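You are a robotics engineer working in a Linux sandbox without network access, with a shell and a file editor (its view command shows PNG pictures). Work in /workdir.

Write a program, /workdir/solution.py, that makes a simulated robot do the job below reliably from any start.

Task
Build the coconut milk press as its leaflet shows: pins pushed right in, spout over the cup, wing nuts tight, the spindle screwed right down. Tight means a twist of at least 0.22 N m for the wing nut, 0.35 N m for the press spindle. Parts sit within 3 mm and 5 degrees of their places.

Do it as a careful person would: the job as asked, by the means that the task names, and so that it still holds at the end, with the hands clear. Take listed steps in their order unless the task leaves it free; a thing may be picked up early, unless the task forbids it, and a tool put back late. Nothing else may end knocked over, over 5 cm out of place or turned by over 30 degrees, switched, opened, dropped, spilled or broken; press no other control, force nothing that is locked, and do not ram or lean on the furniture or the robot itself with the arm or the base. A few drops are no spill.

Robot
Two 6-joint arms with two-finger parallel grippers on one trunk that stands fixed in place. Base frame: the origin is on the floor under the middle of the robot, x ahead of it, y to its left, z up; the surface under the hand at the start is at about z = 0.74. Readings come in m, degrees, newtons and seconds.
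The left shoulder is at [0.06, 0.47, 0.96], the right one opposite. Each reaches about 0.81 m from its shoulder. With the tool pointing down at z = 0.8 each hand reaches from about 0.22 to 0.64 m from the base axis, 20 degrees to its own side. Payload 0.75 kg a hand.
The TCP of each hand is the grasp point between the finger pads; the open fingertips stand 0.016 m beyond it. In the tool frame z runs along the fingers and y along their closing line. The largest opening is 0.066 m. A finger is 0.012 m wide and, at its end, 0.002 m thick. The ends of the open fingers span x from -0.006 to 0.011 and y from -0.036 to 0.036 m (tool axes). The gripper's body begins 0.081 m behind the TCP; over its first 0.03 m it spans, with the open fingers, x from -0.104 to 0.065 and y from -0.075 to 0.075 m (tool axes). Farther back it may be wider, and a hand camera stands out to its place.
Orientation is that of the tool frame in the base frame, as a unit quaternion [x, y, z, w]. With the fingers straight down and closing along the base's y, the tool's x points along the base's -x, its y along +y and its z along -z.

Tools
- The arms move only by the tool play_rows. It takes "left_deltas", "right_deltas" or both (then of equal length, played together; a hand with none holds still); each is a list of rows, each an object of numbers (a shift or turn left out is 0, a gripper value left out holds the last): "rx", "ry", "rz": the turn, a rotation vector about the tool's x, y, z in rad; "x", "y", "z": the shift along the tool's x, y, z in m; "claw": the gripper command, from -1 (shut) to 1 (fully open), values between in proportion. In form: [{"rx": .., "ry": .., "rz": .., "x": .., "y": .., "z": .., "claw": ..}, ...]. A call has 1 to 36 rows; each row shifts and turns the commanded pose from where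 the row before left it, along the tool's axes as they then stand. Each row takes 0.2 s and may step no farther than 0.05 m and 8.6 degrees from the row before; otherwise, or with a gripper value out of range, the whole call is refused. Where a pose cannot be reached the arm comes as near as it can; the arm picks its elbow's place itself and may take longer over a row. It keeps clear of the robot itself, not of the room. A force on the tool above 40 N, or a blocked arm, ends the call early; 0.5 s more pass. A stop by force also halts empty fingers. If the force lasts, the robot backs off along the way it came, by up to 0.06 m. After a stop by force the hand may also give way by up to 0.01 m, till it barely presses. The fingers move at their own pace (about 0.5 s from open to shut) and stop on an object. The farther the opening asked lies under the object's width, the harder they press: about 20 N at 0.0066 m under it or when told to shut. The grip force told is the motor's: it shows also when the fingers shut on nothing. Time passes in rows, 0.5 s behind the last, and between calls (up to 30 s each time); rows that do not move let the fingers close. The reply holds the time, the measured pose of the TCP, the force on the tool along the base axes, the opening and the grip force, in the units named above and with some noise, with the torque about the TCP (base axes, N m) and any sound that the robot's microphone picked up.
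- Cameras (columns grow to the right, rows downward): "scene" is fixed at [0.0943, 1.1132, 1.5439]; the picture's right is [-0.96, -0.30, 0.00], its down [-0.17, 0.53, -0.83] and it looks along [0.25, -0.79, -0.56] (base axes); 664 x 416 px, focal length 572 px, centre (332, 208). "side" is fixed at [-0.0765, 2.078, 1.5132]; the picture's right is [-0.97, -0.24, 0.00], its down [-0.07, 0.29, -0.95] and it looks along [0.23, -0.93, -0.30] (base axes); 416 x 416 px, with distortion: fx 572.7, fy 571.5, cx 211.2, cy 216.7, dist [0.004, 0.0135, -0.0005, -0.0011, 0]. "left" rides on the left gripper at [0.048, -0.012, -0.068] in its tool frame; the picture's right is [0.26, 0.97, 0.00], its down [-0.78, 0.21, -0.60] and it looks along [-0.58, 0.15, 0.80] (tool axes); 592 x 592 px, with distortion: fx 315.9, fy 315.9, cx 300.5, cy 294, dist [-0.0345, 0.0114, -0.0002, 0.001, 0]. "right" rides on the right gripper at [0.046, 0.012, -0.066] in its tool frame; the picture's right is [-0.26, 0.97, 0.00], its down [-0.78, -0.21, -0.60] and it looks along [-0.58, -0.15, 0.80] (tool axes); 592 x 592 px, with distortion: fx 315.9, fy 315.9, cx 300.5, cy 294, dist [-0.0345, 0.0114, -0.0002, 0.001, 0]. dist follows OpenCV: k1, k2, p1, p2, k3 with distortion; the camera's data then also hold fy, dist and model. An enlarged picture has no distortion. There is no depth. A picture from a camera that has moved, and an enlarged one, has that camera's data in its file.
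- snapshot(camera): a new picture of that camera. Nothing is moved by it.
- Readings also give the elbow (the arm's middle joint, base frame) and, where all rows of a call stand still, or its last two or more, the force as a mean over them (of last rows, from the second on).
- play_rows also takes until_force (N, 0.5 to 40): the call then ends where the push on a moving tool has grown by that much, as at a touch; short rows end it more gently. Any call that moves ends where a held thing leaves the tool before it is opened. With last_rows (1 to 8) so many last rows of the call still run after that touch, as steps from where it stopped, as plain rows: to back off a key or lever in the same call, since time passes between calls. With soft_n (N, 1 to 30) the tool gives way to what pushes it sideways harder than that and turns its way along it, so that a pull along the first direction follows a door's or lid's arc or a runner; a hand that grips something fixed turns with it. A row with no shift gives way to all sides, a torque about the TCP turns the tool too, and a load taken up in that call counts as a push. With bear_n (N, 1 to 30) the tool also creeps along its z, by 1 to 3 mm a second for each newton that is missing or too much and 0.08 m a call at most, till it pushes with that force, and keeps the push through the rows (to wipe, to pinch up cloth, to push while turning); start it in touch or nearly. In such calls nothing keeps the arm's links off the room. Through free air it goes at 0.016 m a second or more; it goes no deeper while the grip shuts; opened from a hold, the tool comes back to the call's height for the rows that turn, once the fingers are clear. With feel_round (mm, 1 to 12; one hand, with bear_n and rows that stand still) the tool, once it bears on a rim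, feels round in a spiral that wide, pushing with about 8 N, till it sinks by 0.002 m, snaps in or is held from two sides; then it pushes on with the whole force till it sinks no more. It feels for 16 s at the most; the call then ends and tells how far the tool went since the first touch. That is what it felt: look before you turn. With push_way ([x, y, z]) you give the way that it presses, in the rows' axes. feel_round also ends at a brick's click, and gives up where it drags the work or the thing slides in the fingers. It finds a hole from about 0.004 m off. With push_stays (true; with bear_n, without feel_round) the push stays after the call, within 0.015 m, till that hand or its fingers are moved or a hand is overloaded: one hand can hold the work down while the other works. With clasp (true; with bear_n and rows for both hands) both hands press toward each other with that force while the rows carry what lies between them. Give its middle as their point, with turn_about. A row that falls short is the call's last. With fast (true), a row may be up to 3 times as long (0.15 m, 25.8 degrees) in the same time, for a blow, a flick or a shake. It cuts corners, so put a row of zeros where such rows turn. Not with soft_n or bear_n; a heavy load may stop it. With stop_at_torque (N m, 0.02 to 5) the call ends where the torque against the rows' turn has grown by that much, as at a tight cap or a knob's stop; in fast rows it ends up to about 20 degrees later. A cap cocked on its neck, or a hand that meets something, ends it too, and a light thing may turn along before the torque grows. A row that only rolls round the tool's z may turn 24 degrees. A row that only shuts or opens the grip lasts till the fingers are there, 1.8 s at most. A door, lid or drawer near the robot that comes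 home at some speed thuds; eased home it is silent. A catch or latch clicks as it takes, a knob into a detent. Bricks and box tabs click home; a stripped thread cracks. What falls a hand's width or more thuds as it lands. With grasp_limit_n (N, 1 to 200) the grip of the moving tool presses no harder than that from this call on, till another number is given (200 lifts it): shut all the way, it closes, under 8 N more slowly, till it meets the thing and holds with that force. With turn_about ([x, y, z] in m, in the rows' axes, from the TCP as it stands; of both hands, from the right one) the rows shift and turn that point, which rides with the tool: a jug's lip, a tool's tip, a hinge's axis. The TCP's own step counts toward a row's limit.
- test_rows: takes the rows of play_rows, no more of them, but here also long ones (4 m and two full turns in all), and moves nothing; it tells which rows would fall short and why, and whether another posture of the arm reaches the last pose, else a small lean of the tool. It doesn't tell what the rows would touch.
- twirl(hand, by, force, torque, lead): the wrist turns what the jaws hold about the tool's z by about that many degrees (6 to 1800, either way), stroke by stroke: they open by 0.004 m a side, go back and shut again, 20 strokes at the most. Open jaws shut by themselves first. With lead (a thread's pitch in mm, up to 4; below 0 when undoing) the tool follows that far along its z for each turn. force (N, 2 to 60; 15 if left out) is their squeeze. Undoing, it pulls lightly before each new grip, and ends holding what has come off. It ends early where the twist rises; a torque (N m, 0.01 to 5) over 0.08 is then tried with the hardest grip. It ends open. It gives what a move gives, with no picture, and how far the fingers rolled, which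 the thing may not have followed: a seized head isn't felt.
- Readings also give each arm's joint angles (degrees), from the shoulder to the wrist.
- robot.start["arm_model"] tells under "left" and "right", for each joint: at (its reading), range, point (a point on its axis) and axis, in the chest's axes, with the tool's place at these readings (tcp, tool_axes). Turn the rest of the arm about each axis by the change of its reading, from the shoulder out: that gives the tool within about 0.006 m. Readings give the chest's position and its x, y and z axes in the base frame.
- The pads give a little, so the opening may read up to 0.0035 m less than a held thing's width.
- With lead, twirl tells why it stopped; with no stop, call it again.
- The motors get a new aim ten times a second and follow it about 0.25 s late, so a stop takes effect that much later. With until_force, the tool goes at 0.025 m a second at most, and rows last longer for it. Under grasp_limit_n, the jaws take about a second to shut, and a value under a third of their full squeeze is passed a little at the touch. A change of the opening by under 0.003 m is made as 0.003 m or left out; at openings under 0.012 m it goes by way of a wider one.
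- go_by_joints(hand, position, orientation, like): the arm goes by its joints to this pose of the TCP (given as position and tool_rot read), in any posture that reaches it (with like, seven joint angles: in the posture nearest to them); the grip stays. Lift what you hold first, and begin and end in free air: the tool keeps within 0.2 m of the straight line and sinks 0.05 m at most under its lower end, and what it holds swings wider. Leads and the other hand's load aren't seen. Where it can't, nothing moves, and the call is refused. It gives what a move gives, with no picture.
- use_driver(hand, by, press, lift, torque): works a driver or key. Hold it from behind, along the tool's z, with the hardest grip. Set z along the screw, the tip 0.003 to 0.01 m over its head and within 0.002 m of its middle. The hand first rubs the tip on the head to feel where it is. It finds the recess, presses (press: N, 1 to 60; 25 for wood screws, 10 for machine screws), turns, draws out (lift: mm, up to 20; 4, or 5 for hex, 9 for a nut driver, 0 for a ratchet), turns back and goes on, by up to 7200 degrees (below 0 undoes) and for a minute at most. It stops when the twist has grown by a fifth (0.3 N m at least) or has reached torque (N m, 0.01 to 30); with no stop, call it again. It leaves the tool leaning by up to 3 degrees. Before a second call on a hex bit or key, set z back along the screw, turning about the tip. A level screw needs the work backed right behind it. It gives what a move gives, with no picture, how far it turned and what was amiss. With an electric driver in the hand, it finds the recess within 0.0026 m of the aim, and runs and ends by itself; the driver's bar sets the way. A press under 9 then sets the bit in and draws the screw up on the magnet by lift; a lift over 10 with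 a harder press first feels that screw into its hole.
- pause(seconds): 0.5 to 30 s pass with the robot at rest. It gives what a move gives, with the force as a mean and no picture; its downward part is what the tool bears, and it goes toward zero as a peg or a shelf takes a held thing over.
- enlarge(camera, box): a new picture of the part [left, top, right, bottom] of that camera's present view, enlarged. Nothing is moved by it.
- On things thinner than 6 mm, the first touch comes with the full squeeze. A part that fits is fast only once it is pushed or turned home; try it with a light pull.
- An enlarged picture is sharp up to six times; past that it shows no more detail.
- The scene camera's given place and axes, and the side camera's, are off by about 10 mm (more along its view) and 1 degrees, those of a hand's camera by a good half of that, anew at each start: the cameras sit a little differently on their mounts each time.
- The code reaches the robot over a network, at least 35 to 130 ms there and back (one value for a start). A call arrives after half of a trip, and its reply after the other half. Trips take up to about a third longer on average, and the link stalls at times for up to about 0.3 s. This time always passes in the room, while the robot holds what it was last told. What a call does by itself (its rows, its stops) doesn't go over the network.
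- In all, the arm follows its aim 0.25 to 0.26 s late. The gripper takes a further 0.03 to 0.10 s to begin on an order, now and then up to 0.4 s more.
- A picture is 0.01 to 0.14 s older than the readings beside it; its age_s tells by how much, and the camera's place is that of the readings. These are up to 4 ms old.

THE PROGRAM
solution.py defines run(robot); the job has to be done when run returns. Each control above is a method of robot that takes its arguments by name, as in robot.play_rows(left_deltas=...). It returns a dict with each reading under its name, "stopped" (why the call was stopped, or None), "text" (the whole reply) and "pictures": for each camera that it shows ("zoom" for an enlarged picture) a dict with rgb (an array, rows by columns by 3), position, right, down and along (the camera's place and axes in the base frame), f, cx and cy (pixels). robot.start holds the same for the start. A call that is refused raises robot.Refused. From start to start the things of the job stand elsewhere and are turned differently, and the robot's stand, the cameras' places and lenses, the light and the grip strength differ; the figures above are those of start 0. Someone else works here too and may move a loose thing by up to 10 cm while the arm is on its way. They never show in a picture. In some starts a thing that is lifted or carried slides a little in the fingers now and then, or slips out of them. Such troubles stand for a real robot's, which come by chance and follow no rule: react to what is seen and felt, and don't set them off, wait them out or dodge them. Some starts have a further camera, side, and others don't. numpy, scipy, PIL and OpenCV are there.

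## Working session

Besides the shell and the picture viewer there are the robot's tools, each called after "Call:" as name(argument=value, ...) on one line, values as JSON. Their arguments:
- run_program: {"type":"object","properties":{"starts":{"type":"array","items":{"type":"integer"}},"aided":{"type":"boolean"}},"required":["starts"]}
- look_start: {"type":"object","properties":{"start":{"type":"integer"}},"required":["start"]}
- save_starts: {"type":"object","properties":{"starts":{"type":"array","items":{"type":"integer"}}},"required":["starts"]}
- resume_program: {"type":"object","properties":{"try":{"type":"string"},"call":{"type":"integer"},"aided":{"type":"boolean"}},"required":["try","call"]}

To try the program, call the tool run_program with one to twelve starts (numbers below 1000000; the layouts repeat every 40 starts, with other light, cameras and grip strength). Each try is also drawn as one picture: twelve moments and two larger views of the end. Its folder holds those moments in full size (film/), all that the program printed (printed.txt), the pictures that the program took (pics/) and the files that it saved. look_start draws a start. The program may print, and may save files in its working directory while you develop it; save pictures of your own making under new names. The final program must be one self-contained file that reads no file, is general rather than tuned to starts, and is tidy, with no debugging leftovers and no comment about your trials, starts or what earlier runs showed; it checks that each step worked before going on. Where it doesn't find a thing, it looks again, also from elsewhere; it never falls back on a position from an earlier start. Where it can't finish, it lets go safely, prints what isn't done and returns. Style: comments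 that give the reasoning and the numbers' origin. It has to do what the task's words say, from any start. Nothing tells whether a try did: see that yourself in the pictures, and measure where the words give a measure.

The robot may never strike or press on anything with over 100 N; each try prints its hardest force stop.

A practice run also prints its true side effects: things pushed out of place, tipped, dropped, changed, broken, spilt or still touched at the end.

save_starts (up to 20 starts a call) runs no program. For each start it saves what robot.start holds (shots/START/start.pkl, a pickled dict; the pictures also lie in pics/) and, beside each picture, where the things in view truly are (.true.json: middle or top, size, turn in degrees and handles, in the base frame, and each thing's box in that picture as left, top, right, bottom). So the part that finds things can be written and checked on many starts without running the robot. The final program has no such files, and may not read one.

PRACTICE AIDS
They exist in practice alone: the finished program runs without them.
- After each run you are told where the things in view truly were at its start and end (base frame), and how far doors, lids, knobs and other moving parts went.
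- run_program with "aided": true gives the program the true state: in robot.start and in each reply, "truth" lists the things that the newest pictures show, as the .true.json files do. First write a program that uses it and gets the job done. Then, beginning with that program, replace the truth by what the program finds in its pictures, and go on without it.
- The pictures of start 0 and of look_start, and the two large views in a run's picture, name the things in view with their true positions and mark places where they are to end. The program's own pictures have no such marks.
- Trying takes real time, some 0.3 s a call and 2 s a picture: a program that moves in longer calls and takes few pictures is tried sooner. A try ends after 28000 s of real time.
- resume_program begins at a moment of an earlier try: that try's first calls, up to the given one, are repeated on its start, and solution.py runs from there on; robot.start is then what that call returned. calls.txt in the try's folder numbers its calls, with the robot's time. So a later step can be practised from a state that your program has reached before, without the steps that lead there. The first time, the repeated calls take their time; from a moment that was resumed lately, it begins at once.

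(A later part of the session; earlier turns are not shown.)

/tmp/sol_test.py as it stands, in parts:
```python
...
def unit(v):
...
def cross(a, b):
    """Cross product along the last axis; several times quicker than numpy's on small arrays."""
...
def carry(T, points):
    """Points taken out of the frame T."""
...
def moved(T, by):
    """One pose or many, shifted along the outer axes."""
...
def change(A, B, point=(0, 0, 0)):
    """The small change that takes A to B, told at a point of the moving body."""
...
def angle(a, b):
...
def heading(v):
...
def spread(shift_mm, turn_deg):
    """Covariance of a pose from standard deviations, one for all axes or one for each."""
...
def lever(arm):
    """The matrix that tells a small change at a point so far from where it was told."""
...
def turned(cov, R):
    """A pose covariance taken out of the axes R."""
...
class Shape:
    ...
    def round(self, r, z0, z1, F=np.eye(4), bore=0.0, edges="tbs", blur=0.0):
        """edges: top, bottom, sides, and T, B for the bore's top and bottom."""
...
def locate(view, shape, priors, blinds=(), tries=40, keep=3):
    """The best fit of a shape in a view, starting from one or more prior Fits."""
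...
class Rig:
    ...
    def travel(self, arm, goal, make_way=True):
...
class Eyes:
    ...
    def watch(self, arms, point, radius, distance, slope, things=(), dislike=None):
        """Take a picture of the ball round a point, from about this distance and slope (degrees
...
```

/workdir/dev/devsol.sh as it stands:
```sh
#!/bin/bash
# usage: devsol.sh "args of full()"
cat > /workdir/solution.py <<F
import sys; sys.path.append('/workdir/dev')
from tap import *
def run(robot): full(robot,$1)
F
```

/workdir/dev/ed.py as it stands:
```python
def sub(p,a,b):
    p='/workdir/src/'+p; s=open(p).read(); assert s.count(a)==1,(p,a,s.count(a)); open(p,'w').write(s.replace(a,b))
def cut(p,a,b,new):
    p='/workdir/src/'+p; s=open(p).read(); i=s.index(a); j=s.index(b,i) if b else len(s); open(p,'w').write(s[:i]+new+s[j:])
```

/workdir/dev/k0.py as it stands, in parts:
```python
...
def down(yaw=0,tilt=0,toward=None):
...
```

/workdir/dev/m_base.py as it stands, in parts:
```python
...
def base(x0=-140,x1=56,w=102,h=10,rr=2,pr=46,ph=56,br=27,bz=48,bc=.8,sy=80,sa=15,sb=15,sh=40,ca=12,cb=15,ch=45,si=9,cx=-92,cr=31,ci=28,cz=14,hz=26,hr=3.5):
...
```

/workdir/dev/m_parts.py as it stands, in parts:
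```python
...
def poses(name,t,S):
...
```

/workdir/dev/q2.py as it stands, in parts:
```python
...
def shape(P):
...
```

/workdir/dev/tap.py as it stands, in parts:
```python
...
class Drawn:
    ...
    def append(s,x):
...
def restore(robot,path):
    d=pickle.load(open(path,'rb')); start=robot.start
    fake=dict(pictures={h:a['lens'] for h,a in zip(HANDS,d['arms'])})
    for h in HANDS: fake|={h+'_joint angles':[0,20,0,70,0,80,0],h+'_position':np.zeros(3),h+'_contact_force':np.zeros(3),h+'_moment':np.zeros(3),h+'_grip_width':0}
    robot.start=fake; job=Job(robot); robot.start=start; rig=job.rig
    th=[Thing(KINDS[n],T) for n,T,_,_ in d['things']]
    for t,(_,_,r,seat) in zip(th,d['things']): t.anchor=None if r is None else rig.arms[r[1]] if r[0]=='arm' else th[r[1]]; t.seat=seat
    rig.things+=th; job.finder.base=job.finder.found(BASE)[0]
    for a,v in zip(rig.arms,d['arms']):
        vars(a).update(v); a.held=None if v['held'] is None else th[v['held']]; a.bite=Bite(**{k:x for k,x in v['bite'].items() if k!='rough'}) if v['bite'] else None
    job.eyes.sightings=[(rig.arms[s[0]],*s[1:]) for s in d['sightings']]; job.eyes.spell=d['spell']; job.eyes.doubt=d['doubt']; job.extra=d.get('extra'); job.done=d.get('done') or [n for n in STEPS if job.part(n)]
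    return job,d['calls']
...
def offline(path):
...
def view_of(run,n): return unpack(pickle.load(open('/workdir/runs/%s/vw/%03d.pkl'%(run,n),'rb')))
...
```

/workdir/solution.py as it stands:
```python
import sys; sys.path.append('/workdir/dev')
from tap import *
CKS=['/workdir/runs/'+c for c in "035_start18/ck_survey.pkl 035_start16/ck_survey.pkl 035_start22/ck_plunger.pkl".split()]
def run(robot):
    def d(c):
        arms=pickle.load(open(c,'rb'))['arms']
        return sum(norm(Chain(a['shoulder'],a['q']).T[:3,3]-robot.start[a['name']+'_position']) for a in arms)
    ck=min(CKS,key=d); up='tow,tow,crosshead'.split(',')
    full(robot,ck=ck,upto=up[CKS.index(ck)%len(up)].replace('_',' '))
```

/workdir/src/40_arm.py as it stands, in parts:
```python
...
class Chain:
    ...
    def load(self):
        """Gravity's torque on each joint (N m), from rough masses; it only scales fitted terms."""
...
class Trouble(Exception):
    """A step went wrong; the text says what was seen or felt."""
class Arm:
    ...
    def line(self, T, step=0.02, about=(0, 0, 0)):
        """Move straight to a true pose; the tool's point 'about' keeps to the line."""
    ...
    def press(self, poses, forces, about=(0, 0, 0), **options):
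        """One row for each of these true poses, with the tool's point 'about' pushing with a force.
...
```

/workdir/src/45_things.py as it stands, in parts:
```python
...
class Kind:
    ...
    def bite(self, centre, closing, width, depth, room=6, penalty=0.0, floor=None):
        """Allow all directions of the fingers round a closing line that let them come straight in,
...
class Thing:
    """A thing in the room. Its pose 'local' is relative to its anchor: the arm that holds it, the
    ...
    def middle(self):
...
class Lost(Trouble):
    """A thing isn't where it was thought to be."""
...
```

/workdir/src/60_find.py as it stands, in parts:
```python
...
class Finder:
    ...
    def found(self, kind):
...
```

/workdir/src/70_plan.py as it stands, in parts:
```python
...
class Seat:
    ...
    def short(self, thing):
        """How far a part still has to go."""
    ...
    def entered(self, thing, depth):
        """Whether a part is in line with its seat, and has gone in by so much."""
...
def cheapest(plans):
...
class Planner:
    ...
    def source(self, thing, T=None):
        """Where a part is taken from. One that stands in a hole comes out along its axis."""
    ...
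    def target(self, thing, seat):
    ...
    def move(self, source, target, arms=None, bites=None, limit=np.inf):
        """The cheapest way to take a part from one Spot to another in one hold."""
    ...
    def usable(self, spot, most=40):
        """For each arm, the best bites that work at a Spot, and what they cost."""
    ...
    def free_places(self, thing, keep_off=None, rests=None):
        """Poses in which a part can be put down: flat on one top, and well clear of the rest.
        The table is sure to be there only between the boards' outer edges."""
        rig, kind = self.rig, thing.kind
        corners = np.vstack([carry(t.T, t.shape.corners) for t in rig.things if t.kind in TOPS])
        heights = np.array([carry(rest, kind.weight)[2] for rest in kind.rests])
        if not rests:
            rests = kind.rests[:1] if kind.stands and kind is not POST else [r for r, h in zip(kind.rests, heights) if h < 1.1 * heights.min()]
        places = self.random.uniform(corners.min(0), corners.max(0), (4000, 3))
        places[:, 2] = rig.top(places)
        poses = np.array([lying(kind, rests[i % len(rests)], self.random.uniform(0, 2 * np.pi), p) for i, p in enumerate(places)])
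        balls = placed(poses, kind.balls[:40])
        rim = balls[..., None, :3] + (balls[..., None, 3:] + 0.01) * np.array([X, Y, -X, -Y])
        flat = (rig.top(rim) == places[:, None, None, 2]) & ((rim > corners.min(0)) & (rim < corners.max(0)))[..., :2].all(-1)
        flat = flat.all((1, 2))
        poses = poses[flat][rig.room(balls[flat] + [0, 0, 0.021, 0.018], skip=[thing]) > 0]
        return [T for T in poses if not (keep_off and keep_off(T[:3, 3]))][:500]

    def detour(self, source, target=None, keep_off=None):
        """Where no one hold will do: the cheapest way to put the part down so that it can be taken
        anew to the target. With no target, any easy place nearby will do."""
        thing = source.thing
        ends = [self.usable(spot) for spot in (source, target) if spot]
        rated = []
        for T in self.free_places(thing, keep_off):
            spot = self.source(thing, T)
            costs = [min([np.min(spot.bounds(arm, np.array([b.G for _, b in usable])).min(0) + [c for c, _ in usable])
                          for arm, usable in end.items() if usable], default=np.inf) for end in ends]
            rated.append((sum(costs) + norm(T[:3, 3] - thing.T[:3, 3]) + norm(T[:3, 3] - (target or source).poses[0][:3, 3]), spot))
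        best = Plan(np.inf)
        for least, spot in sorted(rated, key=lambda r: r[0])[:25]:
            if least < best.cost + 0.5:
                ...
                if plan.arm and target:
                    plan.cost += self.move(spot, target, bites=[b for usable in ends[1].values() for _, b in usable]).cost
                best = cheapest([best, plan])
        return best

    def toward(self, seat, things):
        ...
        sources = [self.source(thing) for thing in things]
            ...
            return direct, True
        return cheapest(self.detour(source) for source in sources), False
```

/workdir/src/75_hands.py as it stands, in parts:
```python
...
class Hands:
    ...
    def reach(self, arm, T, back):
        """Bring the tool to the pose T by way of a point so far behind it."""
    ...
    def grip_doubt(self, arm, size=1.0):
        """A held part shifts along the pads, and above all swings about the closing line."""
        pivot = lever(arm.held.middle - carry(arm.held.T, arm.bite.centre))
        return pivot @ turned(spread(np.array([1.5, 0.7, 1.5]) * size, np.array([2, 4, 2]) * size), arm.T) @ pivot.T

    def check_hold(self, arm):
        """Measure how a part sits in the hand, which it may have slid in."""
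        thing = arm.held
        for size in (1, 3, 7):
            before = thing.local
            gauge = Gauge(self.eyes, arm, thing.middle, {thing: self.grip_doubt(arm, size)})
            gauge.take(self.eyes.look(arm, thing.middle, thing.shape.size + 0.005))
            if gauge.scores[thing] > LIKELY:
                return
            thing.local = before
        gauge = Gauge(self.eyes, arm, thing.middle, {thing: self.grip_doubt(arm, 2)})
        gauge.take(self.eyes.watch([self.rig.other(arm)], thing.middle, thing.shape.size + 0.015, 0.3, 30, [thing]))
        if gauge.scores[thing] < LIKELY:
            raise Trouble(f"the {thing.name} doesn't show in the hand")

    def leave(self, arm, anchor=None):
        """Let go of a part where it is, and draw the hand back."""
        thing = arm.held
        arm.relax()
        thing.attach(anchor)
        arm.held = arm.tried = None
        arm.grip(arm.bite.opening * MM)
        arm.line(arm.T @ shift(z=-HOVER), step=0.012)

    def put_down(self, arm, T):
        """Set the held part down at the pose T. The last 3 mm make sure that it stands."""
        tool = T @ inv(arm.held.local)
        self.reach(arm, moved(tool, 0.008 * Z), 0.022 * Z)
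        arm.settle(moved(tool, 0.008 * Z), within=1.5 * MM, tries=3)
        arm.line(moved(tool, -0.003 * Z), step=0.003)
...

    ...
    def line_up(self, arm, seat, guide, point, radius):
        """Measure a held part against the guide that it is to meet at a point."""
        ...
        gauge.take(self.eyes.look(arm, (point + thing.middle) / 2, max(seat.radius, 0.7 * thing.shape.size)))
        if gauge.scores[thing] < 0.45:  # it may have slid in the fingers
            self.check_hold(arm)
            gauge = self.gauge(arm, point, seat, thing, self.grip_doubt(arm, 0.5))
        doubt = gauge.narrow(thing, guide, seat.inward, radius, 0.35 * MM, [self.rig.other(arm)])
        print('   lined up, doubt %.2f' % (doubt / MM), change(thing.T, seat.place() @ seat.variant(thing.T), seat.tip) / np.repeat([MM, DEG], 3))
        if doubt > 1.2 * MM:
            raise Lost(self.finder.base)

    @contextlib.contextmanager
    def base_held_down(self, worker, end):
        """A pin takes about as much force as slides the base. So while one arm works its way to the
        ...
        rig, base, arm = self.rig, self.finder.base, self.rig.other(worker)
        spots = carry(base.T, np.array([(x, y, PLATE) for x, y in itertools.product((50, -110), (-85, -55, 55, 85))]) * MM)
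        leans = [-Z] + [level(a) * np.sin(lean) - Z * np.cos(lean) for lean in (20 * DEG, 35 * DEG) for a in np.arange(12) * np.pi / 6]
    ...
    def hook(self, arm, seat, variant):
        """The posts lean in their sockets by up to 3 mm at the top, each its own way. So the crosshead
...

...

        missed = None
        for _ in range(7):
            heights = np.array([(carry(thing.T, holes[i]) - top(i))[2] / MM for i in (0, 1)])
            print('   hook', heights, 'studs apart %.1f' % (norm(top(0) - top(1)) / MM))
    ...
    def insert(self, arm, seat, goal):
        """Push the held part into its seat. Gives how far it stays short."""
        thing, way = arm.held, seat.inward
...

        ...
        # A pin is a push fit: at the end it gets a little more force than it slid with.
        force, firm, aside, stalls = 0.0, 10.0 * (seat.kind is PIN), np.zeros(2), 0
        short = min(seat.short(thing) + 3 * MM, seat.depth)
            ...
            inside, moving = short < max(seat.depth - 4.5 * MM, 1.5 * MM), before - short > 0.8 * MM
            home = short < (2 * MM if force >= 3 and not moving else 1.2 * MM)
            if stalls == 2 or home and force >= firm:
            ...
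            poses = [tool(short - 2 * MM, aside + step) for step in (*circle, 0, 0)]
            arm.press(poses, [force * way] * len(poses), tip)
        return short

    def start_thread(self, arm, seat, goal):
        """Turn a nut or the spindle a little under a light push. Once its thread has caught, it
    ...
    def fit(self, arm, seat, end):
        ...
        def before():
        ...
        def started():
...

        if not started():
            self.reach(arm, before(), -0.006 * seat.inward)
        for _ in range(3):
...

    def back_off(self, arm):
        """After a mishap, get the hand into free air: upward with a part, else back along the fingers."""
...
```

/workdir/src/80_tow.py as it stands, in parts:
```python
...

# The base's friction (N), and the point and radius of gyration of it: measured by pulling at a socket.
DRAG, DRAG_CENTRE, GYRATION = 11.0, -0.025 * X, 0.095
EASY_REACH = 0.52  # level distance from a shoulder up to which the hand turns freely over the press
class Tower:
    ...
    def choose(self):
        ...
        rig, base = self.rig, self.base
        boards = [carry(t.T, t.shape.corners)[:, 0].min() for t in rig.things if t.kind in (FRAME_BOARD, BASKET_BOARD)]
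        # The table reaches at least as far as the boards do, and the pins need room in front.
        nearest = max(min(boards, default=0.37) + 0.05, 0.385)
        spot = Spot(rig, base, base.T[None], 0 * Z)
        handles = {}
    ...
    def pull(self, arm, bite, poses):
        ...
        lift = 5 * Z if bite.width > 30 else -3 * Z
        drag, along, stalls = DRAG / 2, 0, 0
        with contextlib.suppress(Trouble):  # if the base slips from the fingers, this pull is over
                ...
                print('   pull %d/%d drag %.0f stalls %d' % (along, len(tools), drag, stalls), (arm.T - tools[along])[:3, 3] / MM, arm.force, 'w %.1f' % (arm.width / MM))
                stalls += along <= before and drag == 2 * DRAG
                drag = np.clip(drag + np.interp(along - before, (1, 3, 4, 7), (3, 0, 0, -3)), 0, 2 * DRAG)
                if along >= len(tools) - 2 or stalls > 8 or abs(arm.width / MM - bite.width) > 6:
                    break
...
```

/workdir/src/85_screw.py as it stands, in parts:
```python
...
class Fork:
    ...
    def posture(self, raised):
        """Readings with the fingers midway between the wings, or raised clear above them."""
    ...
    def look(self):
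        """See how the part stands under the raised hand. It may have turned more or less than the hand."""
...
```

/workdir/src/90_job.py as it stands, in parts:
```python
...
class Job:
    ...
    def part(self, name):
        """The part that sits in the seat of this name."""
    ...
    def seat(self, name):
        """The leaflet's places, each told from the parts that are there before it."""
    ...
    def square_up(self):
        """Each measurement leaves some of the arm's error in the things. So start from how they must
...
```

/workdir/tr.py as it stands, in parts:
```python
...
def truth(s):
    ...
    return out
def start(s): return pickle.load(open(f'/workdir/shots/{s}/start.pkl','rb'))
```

View /workdir/v/o8.png

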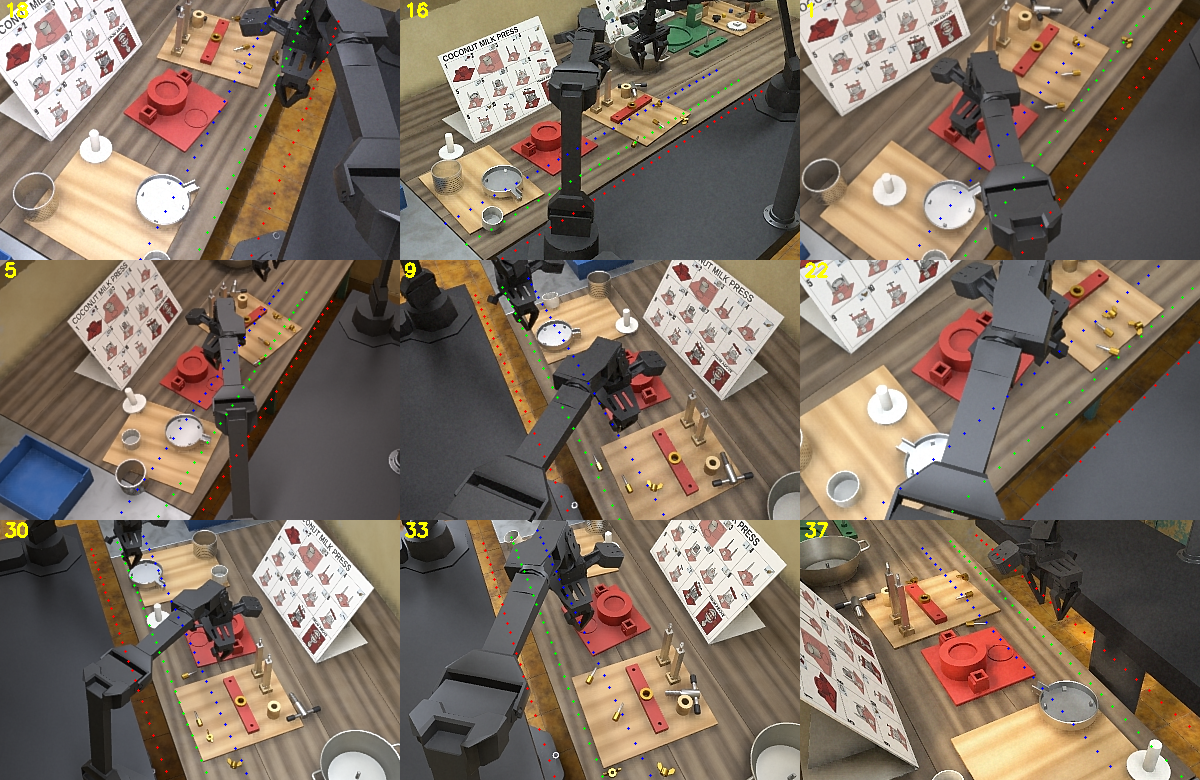

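```bash
cd /workdir/dev; export OMP_NUM_THREADS=1 OPENBLAS_NUM_THREADS=1; cat ../tr.py | head -20; cat > t10.py <<'EOF'
from tap import *
import sys; sys.path.append('/workdir')
from tr import truth
ims=[]
for s in range(40):
    d=pickle.load(open(f'/workdir/shots/{s}/start.pkl','rb')); p=d['pictures']['scene']
    t=truth(s)
    if s==0: print({k:v[0] for k,v in t.items() if 'board' in k}, list(t))
    im=np.ascontiguousarray(p['rgb'][...,::-1]); R=np.array([p['right'],p['down'],p['along']])
    bs=[v[0] for k,v in t.items() if 'board' in k]
    c=np.array([b['centre'] for b in bs]); mid=c.mean(0); mid[2]=.74
    u=unit((c[c[:,1].argmax()]-c[c[:,1].argmin()])*[1,1,0]); n=cross(u,Z)
    a,b=np.meshgrid(np.linspace(.5,-.5,300),np.linspace(-.06,-.32,78))
    P=mid+a[...,None]*u+b[...,None]*n
    C=(P-p['position'])@R.T
    o=cv2.remap(im,(p['cx']+p['f']*C[...,0]/C[...,2]).astype('f'),(p['cy']+p['f']*C[...,1]/C[...,2]).astype('f'),cv2.INTER_LINEAR)
    for x,col in ((-.15,(255,0,0)),(-.20,(0,255,0)),(-.25,(0,0,255))):
        r=int(round((-.06-x)/.26*77)); o[r,::6]=col
    cv2.putText(o,'%d %.2f %.0f'%(s,mid[0],heading(n)/DEG),(2,12),0,.4,(0,255,255),1); o[-1]=255; o[:,-1]=255; ims.append(o)
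cv2.imwrite('/workdir/v/o9.png',np.vstack([np.hstack(ims[i:i+4]) for i in range(0,40,4)]))
EOF
python t10.py | cut -c1-600
```

```text
import json,glob,pickle,numpy as np
def truth(s):
    out=[]
    for f in sorted(glob.glob(f'/workdir/shots/{s}/pics/*.true.json')):
        for t in json.load(open(f))['things']:
            if not any(o['name']==t['name'] and o['centre']==t['centre'] for o in out): out.append(t)
    return out
def start(s): return pickle.load(open(f'/workdir/shots/{s}/start.pkl','rb'))Traceback (most recent call last):
  File "/workdir/dev/t10.py", line 8, in <module>
    if s==0: print({k:v[0] for k,v in t.items() if 'board' in k}, list(t))
                                      ^^^^^^^
AttributeError: 'list' object has no attribute 'items'
```

View /workdir/v/o9.png

```text
The path /workdir/v/o9.png does not exist. Please provide a valid path.
```

```bash
cd /workdir/dev; export OMP_NUM_THREADS=1 OPENBLAS_NUM_THREADS=1; sed -i "/if s==0/d; s/bs=\[v\[0\] for k,v in t.items() if 'board' in k\]/bs=[v for v in t if 'board' in v['name']]/" t10.py; python t10.py | cut -c1-600
```

```text
(no output)
```

View /workdir/v/o9.png

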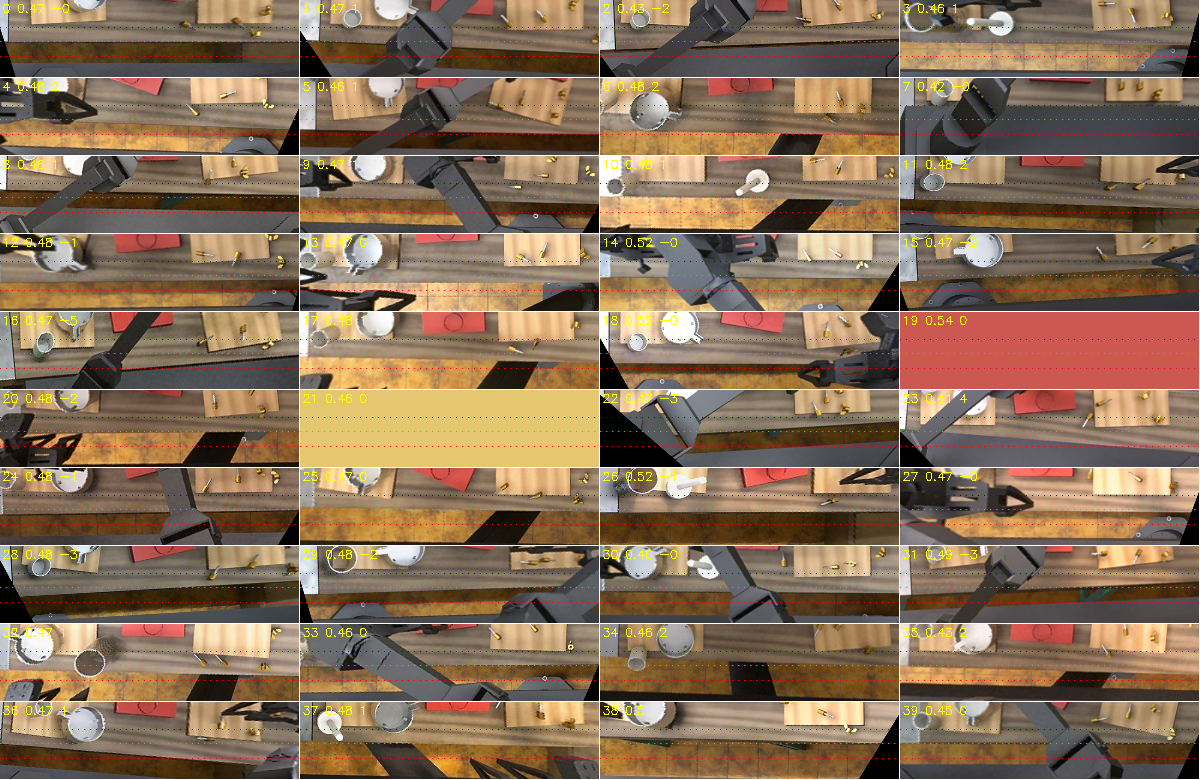

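```bash
cd /workdir; sed -n '128,160p;520,545p' runs/036_start18/log.txt | grep -v "^$\|^!! $" | sed 's/np.float64//g; s/array//g; s/  */ /g' | cut -c1-170; cd dev;  export OMP_NUM_THREADS=1 OPENBLAS_NUM_THREADS=1; python -c "
from tap import *
j=offline('035_start16/ck_end.pkl'); j.square_up(); s=j.seat('crosshead'); c=j.finder.found(CROSSHEAD)[0]; P=j.planner
src=P.source(c); tg=P.target(c,s); print(c.T[:3,3],heading(c.T[:3,0])/DEG,src.poses[0][:3,3],s.place()[:3,3])
p=P.move(src,tg); print(p.cost)
for n,sp in (('src',src),('tg',tg)):
  for a,u in P.usable(sp).items(): print(n,a.name,[(round(float(x),1),round(angle(b.G[:3,2],-Z)/DEG),int(np.sign(b.G[1,2])),int(np.sign(b.G[0,1]))) for x,b in u[:8]])
d=P.detour(src,tg); print(d.cost,d.end[:3,3],heading(d.end[:3,0])/DEG)
"
```

```text
 inspect post score 0.00 [ 0.66 -0.83 -2.1 -0.49 -0.34 -0.29]
 doubt 7.00 [0. 1. 0.]
 v26 left base 0.65 share 0.51 [ 0.34 -0.09 -0.61 0.03 0.13 -0.03]
 v26 left post 0.25 share 0.66 [-6.63 -3.05 -8.06 1.01 -2.28 3.07]
 doubt 7.00 [0. 0. 1.]
 v27 left base 0.64 share 0.51 [ 0.12 -0.06 -0.37 0.03 0.05 -0.04]
 v27 left post 0.23 share 0.68 [ -2.54 -3.12 -12.22 1.32 6.44 3.17]
 doubt 7.00 [0. 0. 1.]
 v28 left base 0.64 share 0.51 [ 0.05 -0.07 -0.33 0.02 0.03 -0.01]
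 v28 left post 0.18 share 0.80 [ -7.88 14.25 -3.68 5.14 -10.24 -12.94]
 inspect post score 0.00 [ 0.66 -0.83 -2.1 -0.49 -0.34 -0.29]
Trouble: the post isn't where it was seen.
 v29 in press post 0.18 share 0.76 [-15.21 7.26 -0.84 6.17 1.28 3.54]
 v30 in press post 0.23 share 0.83 [ 2.49 -0.16 16.09 4.42 1.73 -1.83]
post 0.0s []
post 0.0s []
post 1.1s [(0.78, [418, -112, 760]), (0.78, [419, -113, 762]), (0.59, [419, -113, 761]), (0.54, [410, -112, 766]), (0.51, [406, -109, 763])]
 v33 close post 0.15 [ 415.62 -108.82 763.54] tilt 94
 v34 close post 0.39 [ 443.03 -221.83 757.12] tilt 84
 v35 close post 0.24 [544.26 50.13 751.56] tilt 89
post 0.0s []
post 0.0s []
post 8.1s [(1.03, [418, -120, 760]), (1.03, [418, -120, 758]), (1.03, [418, -119, 757]), (1.03, [418, -119, 757]), (1.01, [417, -120, 759])]
 v46 close post 0.81 [ 419.45 -122.02 762.68] tilt 79
right post plan 6.25 True ('right', ([ 0., 0., 85.]), 16, 12, 70, ([ 0.38, -0.12, 0.75])) 2.3s
 v47 hover 0.86 [ 5.64 -1.94 11.24 4.84 13.84 0.85]
Trouble: the post lies otherwise than it seemed.
right post plan 0.29 True ('right', ([ 0., 0., 85.]), 16, 12, 70, ([ 0.38, -0.12, 0.75])) 0.1s
 v48 hover 0.86 [-2.27 1.98 -0.07 3.68 0.6 -1.39]
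 width 14.3 of 16.0 [-0.6 0.07 0.37 -0.2 0.03 -0.26]
 v49 right post 0.68 share 0.78 [ 1.44 1.92 4.64 4.27 0.1 -1.62]
 STOP 779 stopped in row 17 (right hand): the torque grew by the amount asked; the commanded pose is now the measured on
 roll 72 twist 0.07
 roll 79 twist 0.58
 stroke [ 0.18 -1.24 -0.56] twist 0.10
 v140 fork 0.76 z 906.8 [ 0.21 -0.53 -0.11 -0.23 -0.42 3.54]
 doubt 3.01 [-1. 0.07 -0. ]
 v141 right crosshead 0.83 share 0.74 [-1.73 2.15 0.15 0.01 0.07 0.51]
 v141 right post 0.82 share 0.10 [-0.95 1.03 -0.65 0.01 0.36 -1.21]
 v141 right wing nut 0.75 share 0.88 [ 0.03 0.76 -0.27 0.23 -0.26 0.86]
 doubt 1.72 [-0.01 0.9 -0.43]
 v142 right crosshead 0.91 share 0.22 [ 2.82 -4.24 -1.71 0.1 0.74 -0.67]
 v142 right post 0.90 share 0.13 [ 0.58 0.34 -0.55 0.21 -0.11 -0.29]
 v142 right wing nut 0.73 share 0.89 [-0.06 0.16 0.06 -0.21 -0.37 -0.33]
 doubt 0.29 [ 0.23 0.88 -0.42]
 inspect wing nut score 0.75 [ 0.02 -0.05 -0.59 -0.18 0.24 -0. ]
== checkpoint rightnut call 788 t 1664
## spindle
spindle plan 3.06 False ('right', ([ 0. , 22.5, 77. ]), 13, 10, 14, ([ 0.47, -0.34, 0.76])) 7.1s
 v143 hover 0.78 [ 3.24 1.78 -2. -0.08 6.87 -0.43]
Trouble: a move is out of the right arm's reach.
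spindle plan 5.03 False ('right', ([ 0., 40., 77.]), 15.8, 24, 34, ([ 0.46, -0.35, 0.76])) 8.1s
 v144 hover 0.90 [-1.83 0.02 0.2 -2.19 0.64 0.14]
 width 15.2 of 15.8 [-1.35 -0.58 0.32 0.08 0.36 -0.1 ]
 v145 right spindle 0.88 share 0.60 [ 1.18 0.3 1.43 1.67 -0.23 0.06]
 v146 close spindle 0.93 [ 456.07 -304.42 761.14] tilt 90
[ 0.41 -0.16  0.75] -100.40269373695597 [ 0.41 -0.16  0.75] [0.45 0.12 0.89]
inf
src left []
src right [(0.5, 0, 0, 1), (0.5, 0, 0, -1), (0.7, 10, 1, -1), (0.7, 10, -1, 1), (0.7, 10, -1, -1), (0.7, 10, 1, 1), (0.9, 20, 1, -1), (0.9, 20, -1, 1)]
tg left [(0.0, 10, 1, -1), (0.0, 10, -1, 1), (0.0, 10, 1, 1), (0.0, 10, -1, -1), (0.0, 0, 0, -1), (0.0, 0, 0, 1), (0.0, 20, -1, 1), (0.0, 20, 1, -1)]
tg right [(1.8, 60, 1, 1), (1.8, 60, -1, -1)]Traceback (most recent call last):
  File "<string>", line 8, in <module>
    d=P.detour(src,tg); print(d.cost,d.end[:3,3],heading(d.end[:3,0])/DEG)
                                     ~~~~~^^^^^^
TypeError: 'NoneType' object is not subscriptable
```

```bash
cd /workdir; sed -n '100,127p' runs/036_start18/log.txt | grep -v "^$\|^!! $\|doubt " | sed 's/np.float64//g; s/array//g; s/  */ /g' | cut -c1-150; cd dev;  export OMP_NUM_THREADS=1 OPENBLAS_NUM_THREADS=1; python -c "
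from tap import *
j=offline('035_start16/ck_end.pkl'); j.square_up(); s=j.seat('crosshead'); c=j.finder.found(CROSSHEAD)[0]; P=j.planner
src=P.source(c); tg=P.target(c,s)
for k in range(4):
  fp=P.free_places(c); d=P.detour(src,tg); print(len(fp),d.cost)
  if d.arm:
    p=P.move(P.source(c,d.end),tg); print(d.end[:3,3]/MM,heading(d.end[:3,0])/DEG,p.cost,p.arm.name,angle(p.bite.G[:3,2],-Z)/DEG)
fp=np.array(fp); print(np.histogram(fp[:,1,3],np.arange(-.5,.55,.1))[0])
print([(t.name,(t.T[:2,3]/MM).round()) for t in j.rig.things if not t.seat])
"
```

```text
 v21 left base 0.56 share 0.20 [ 0.62 -1.65 -0.12 -0.12 -0.58 0.02]
 v21 left post 0.60 share 0.38 [-1.57 -1.29 -2.27 -3.15 0.73 0.48]
 v22 left base 0.66 share 0.26 [ 1.22 -0.7 -0.15 0.18 0.04 0.04]
 v22 left post 0.60 share 0.46 [ 1.95 0.59 1.24 2.54 -1.59 0.04]
 F 0 short 32.1 [ 1.87 -0.35] [-5.9 -3.8 6.8]
 F 1 short 32.0 [ 1.51 -0.21] [-6.6 -5. 4.4]
 F 3 short 31.0 [-2.36 0.51] [3.2 3.7 0.6]
 F 3 short 30.6 [-1.7 0.33] [5. 5.8 3.3]
 F 4 short 25.0 [-3.71 -3.17] [ 3.2 3.9 -0.7]
 F 4 short 19.0 [-3.23 -3.91] [-0.3 -1.6 1.7]
 F 4 short 13.6 [-4.11 -2.8 ] [-1.7 -1.5 1.1]
 F 4 short 10.6 [-4.56 -2.55] [0.5 1.1 4.3]
 F 4 short 9.6 [-3.63 -1.98] [-0.4 -0.4 5.3]
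 F 4 short 8.2 [-1.93 -1.64] [-3. -0.2 5.2]
 F 4 short 5.8 [-1.86 -0.96] [-0.7 -0.5 5.2]
 F 4 short 2.5 [-1.06 -1.42] [-2.1 -0.4 4.1]
 F 4 short -2.1 [-1.28 -1.2 ] [-2.6 -1.8 2.8]
 v23 left base 0.68 share 0.30 [ 0.55 -0.12 -0.05 0.16 0.12 0.17]
 v23 left post 0.25 share 0.70 [-1.07 -2.37 -0.42 -0.1 0.04 0.25]
 v24 right base 0.59 share 0.79 [-1.48 0.68 1. 0.03 0.1 0.2 ]
 v24 right post 0.08 share 0.70 [-1.18 -0.08 1.07 -0.01 -1.09 0. ]
 v25 left base 0.70 share 0.30 [ 0. -0.32 -0.06 0.09 0.01 0. ]
 v25 left post 0.26 share 0.74 [-1.64 -2.76 0.56 -3.03 1.08 -1.16]
188 inf
156 5.01028964559083
[ 420.68 -142.75  748.  ] -131.45251462238826 3.948116508313489 left 50.00000000000001
172 4.981592439412999
[ 388.57 -161.09  748.  ] -129.24903288193715 3.9194193021356583 left 50.0
159 3.2045350213821884
[ 338.5  -172.79  748.  ] 11.20385845824666 2.142361884104847 left 40.0
[  0   0   0  21   0   5  10   3  12 102]
[("robot's platform", array([0., 0.])), ('base', array([448., 120.])), ('leaflet', array([787., 126.])), ('frame board', array([ 447., -174.])), ('basket board', array([490., 438.])), ('spindle', array([ 498., -237.])), ('wing nut', array([ 287., -272.])), ('wing nut', array([ 404., -265.])), ('crosshead', array([ 412., -161.]))]
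```

```bash
cd /workdir; sed -n '88,99p' runs/036_start18/log.txt | grep -v "^$\|^!! $" | sed 's/np.float64//g; s/array//g; s/  */ /g' | cut -c1-150; grep -n "lined up" runs/036_start18/log.txt | sed -n 3p; dev/mo p1 036_start18 20 21 22
```

```text
== checkpoint leftpost call 181 t 190
## right post
right post plan 0.06 True ('right', ([ 0., 0., 85.]), 16, 19, 20, ([ 0.38, -0.12, 0.75])) 0.0s
 v17 hover 0.80 [-0.55 -1.69 0.84 1.81 1.99 -0.58]
 width 15.4 of 16.0 [ 0.33 0.23 0.13 -0.14 0.06 0.07]
 v18 right post 0.89 share 0.87 [ 2.06 -0.14 0.77 0.04 -1.48 0.36]
 v19 right base 0.65 share 0.45 [-0.36 0.56 0.94 -0.22 -0.55 -0.27]
 v19 right post 0.64 share 0.61 [ 0.46 0.03 -0.21 -3.3 -8.33 -0.43]
 doubt 0.98 [-0.79 0.42 -0.45]
 v20 left base 0.69 share 0.30 [-0.16 0. -0.93 0.2 0.13 0.21]
 v20 left post 0.63 share 0.43 [ 2.15 -0.57 0.24 -0.14 -0.3 -0.35]
 doubt 0.57 [-0.98 0.19 0.11]
105:   lined up, doubt 0.33 [-22.36   9.24 -51.27   3.12   9.61   0.91]
```

View /workdir/v/p1.png

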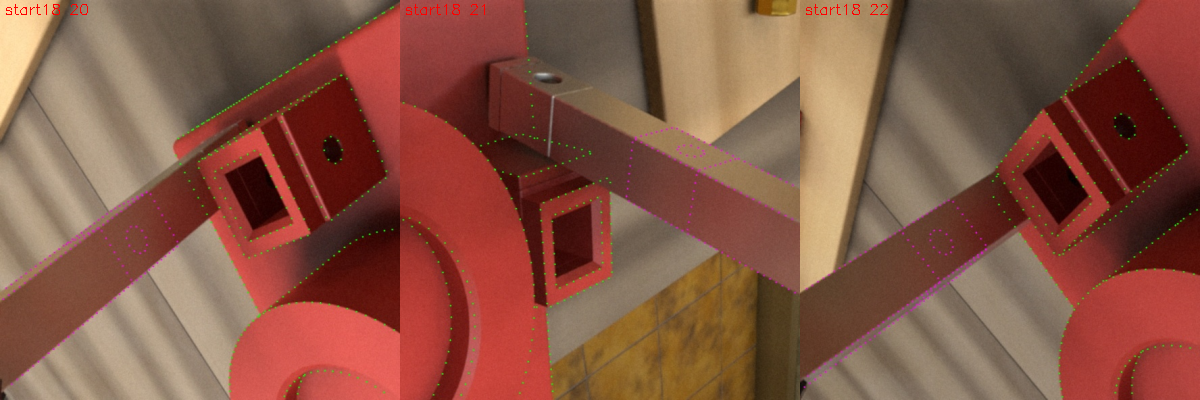

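```bash
cd /workdir; cat > /tmp/e4.py <<'EOF'
import sys; sys.path.append('/workdir/dev')
from ed import *
sub('75_hands.py','''        pivot = lever(arm.held.middle - carry(arm.held.T, arm.bite.centre))
''','''        pivot = lever(arm.held.middle - carry(arm.T, np.array([PAD_X, 0, TIP - 4]) * MM))
''')
cut('75_hands.py','''    def check_hold(self, arm):''','''    def leave(self''','''    def check_hold(self, arm):
        """Measure how a part sits in the hand. If it has slid down a long way, its upright edges still
        fit where it was; so any fit that isn't very good has to beat those farther down."""
        thing, eyes = arm.held, self.eyes
        size, clarity, blinds = thing.shape.size, thing.kind.clarity, eyes.blinds(thing)
        for own in (True, False):
            view = eyes.look(arm, thing.middle, 1.3 * size) if own else eyes.watch(
                [self.rig.other(arm)], thing.middle, size + 0.03, 0.3, 30, [thing])
            fit = locate(view, thing.shape, [Fit(thing.T, self.grip_doubt(arm, 1 if own else 2))], blinds, tries=60)
            if fit.merit < (SURE + 0.03) * clarity:
                priors = [Fit(moved(thing.T, -drop * Z), self.grip_doubt(arm, wide))
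                          for drop in np.arange(0, min(size, 0.075), 0.008) for wide in (2.5, 7)]
                other = locate(view, thing.shape, priors, blinds, tries=50)
                fit = other if other.merit > fit.merit + 0.04 and other.share > 0.6 * fit.share else fit
            eyes.drawn.append((view, thing.shape, inv(view.C) @ fit.T))
            print('   v%d hold %.2f share %.2f' % (view.n, fit.merit / clarity, fit.share), change(thing.T, fit.T, thing.shape.middle) / np.repeat([MM, DEG], 3))
            if fit.merit > LIKELY * clarity:
                thing.T = fit.T
                return
        raise Trouble(f"the {thing.name} doesn't show in the hand")

''')
sub('75_hands.py','''        tool = T @ inv(arm.held.local)
        self.reach(arm, moved(tool, 0.008 * Z), 0.022 * Z)
''','''        self.rig.travel(arm, arm.posture(moved(T, 0.03 * Z) @ inv(arm.held.local)))
        with contextlib.suppress(Trouble):  # it has to be put down all the same
            self.check_hold(arm)
        tool = T @ inv(arm.held.local)
        self.reach(arm, moved(tool, 0.008 * Z), 0.014 * Z)
''')
sub('75_hands.py','''        if gauge.scores[thing] < 0.45:  # it may have slid in the fingers
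            self.check_hold(arm)
            gauge = self.gauge(arm, point, seat, thing, self.grip_doubt(arm, 0.5))
''','')
sub('75_hands.py','''        if doubt > 1.2 * MM:
            raise Lost(self.finder.base)
''','''        if gauge.scores[thing] < 0.45:
            raise Trouble(f"the {thing.name} doesn't show in the hand")
        if doubt > 1.2 * MM:
            raise Lost(self.finder.base)
''')
sub('75_hands.py','''        for _ in range(7):
            heights''','''        for _ in range(9):
            heights''')
sub('75_hands.py','''"""Push the held part into its seat. Gives how far it stays short."""''','''"""Push the held part into its seat. Tells whether it has gone in; a pin, at least half way."""''')
sub('75_hands.py','''force, firm, aside, stalls = 0.0, 10.0 * (seat.kind is PIN), np.zeros(2), 0''','''force, firm, aside, stalls, on_rim = 0.0, 10.0 * (seat.kind is PIN), np.zeros(2), 0, False''')
sub('75_hands.py','''            home = short < (2 * MM''','''            if inside and on_rim:  # it may only have given way in the fingers
                self.check_hold(arm)
                if not seat.entered(thing, MM):
                    return False
                tip = carry(thing.local, seat.tip)
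            on_rim = not inside and force > 0
            home = short < (2 * MM''')
sub('75_hands.py','''            arm.press(poses, [force * way] * len(poses), tip)
        return short
''','''            arm.press(poses, [force * way] * len(poses), tip)
        return short < (seat.depth / 2 if seat.kind is PIN else 2.5 * MM)
''')
cut('75_hands.py','''        if not started():
            self.reach(''','''    def back_off(self''','''        def withdraw():
            if seat.short(thing) < seat.depth + 3 * MM:
                arm.line(moved(arm.T, seat.inward * (seat.short(thing) - seat.depth - 0.008)), step=5 * MM)

        if not started():
            self.reach(arm, before(), -0.006 * seat.inward)
        for _ in range(3):
            self.check_hold(arm)
            if not started():
                withdraw()
                arm.line(before(), step=5 * MM, about=carry(thing.local, seat.tip))
            if seat.kind is not CROSSHEAD:
                mouth = carry(thing.T, seat.tip) + (seat.short(thing) - seat.depth) / 2 * seat.inward
                self.line_up(arm, seat, seat.guides[0], mouth, seat.radius)
            elif not self.hook(arm, seat, variant):
                break
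            goal = seat.place() @ variant
            with self.base_held_down(arm, goal @ inv(thing.local)) if seat.kind is PIN else contextlib.nullcontext():
                try:
                    home = self.insert(arm, seat, goal)
                    if seat.travel:
                        home = seat.entered(thing, 0) and self.start_thread(arm, seat, goal)
                    if home:
                        return
                    withdraw()
                except Trouble:
                    if (arm.adrift or seat.kind is PIN) and seat.entered(thing, 3 * MM):  # it sticks: better to take it anew
                        self.leave(arm, self.finder.base)
                    raise
        withdraw()
        raise Trouble(f"the {thing.name} doesn't go into its place")

''')
sub('75_hands.py','''itertools.product((50, -110), ''','''itertools.product((50, -95), ''')

# tow
sub('80_tow.py','''# The base's friction (N), and the point and radius of gyration of it: measured by pulling at a socket.
DRAG, DRAG_CENTRE, GYRATION = 11.0,''','''# The most that it takes to slide the base (N), and the point and radius of gyration of its friction.
DRAG, DRAG_CENTRE, GYRATION = 22.0,''')
sub('80_tow.py','''        boards = [carry(t.T, t.shape.corners)[:, 0].min() for t in rig.things if t.kind in (FRAME_BOARD, BASKET_BOARD)]
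        # The table reaches at least as far as the boards do, and the pins need room in front.
        nearest = max(min(boards, default=0.37) + 0.05, 0.385)
''','''        boards = [t.middle[0] for t in rig.things if t.kind in (FRAME_BOARD, BASKET_BOARD)] or [base.middle[0]]
        # The boards lie about 50 mm from the table's edge, so the base's front may pass theirs by
        # 80 mm and stand safely. And the pins need room between it and the robot.
        nearest = max(np.mean(boards) - 0.1, 0.385)
''')
sub('80_tow.py','''drag, along, stalls = DRAG / 2, 0, 0''','''drag, along, stalls = DRAG / 3, 0, 0''')
sub('80_tow.py','''                stalls += along <= before and drag == 2 * DRAG
                drag = np.clip(drag + np.interp(along - before, (1, 3, 4, 7), (3, 0, 0, -3)), 0, 2 * DRAG)
                if along >= len(tools) - 2 or stalls > 8 or''','''                stalls += along <= before and (stalls > 0 or drag == DRAG)
                drag = np.clip(drag + np.interp(along - before, (0, 2, 4, 7), (3, 0, 0, -3)), 0, DRAG / 2 if stalls else DRAG)
                if along >= len(tools) - (6 if stalls else 2) or stalls > 8 or''')

# more free places where both arms reach
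sub('70_plan.py','''        places = self.random.uniform(corners.min(0), corners.max(0), (4000, 3))
''','''        # Every other place is drawn from the middle, where both arms reach.
        places = self.random.uniform(corners.min(0), corners.max(0), (int(2500 + 120000 * thing.shape.size), 3))
        places[::2, :2] = self.random.normal((0.38, 0), (0.08, 0.17), places[::2, :2].shape)
''')
sub('70_plan.py','''    def detour(self, source, target=None, keep_off=None):
        """Where no one hold will do: the cheapest way to put the part down so that it can be taken
        anew to the target. With no target, any easy place nearby will do."""
        thing = source.thing
''','''    def detour(self, source, target=None, keep_off=None, near=None):
        """Where no one hold will do: the cheapest way to put the part down so that it can be taken
        anew to the target. With no target any easy place will do, best one near a point or the part."""
        thing = source.thing
        near = (target or source).poses[0][:3, 3] if near is None else near
''')
sub('70_plan.py''','''norm(T[:3, 3] - (target or source).poses[0][:3, 3]), spot))''','''2 * norm(T[:3, 3] - near), spot))''')
sub('70_plan.py','''                    plan.cost += self.move(spot, target, bites=[b for usable in ends[1].values() for _, b in usable]).cost
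''','''                    plan.cost += self.move(spot, target, bites=[b for usable in ends[1].values() for _, b in usable]).cost
                elif plan.arm:
                    plan.cost += 3 * norm(plan.end[:3, 3] - near)
''')
sub('70_plan.py','''        return cheapest(self.detour(source) for source in sources), False''','''        return cheapest(self.detour(source, near=np.array([0.35, 0, TABLE])) for source in sources), False''')
EOF
python /tmp/e4.py; cd dev; export OMP_NUM_THREADS=1 OPENBLAS_NUM_THREADS=1; python -c "
from tap import *
j=offline('035_start16/ck_end.pkl'); j.square_up(); s=j.seat('crosshead'); c=j.finder.found(CROSSHEAD)[0]; P=j.planner
src=P.source(c); tg=P.target(c,s)
for k in range(3):
  t=time.time(); fp=P.free_places(c); t=time.time()-t; d=P.detour(src,tg); print(len(fp),t,d.cost, d.arm and d.end[:3,3])
# the slid post
v=view_of('036_start18',19); print(vars(v).keys())
"
```

```text
392 0.9142742156982422 3.598034021314608 [ 0.39 -0.15  0.75]
412 0.9017996788024902 3.2922425039458414 [ 0.33 -0.17  0.75]
386 0.8997800350189209 3.4027154820246404 [ 0.39 -0.15  0.75]
dict_keys(['rgb', 'C', 'f', 'centre', 'limit', 'blinds', 'cache'])
```

```bash
cd /workdir/dev; export OMP_NUM_THREADS=1 OPENBLAS_NUM_THREADS=1; cat > t11.py <<'EOF'
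from tap import *
j=offline('036_start18/ck_leftpost.pkl'); j.square_up(); s=j.seat('right post'); v=view_of('036_start18',19)
T0=moved(s.place(),.043*Z); th=Thing(POST,T0); bl=j.eyes.blinds(None)
tool=v.C@inv(j.rig.arms[1].mount)
def doubt(size):
    pv=lever(th.middle-carry(tool,np.array([PAD_X,0,TIP-4])*MM)); return pv@turned(spread(np.array([1.5,.7,1.5])*size,np.array([2,4,2])*size),tool)@pv.T
f=locate(v,POST.shape,[Fit(T0,doubt(1))],bl,tries=60); print(f.merit/.9,f.share,change(T0,f.T,POST.shape.middle)/np.repeat([MM,DEG],3))
t=time.time()
pr=[Fit(moved(T0,-d*Z),doubt(w)) for d in np.arange(0,.075,.008) for w in (2.5,7)]
f=locate(v,POST.shape,pr,bl,tries=50); print(f.merit/.9,f.share,change(T0,f.T,POST.shape.middle)/np.repeat([MM,DEG],3),time.time()-t)
EOF
python t11.py; cd ..; python dev/build.py; python -c "import solution"; cp solution.py /tmp/sol_a.py; cp -r src /tmp/src_bak5; dev/devsol.sh ""
```

```text
0.3653989014497266 0.6094276094276094 [ 0.36 -1.45 -1.25 -3.44 -9.24  2.81]
0.7195804521803288 0.8706624605678234 [ 16.57  -7.01 -43.89  -2.64  -9.79  -6.16] 0.27303409576416016
2876 lines
```

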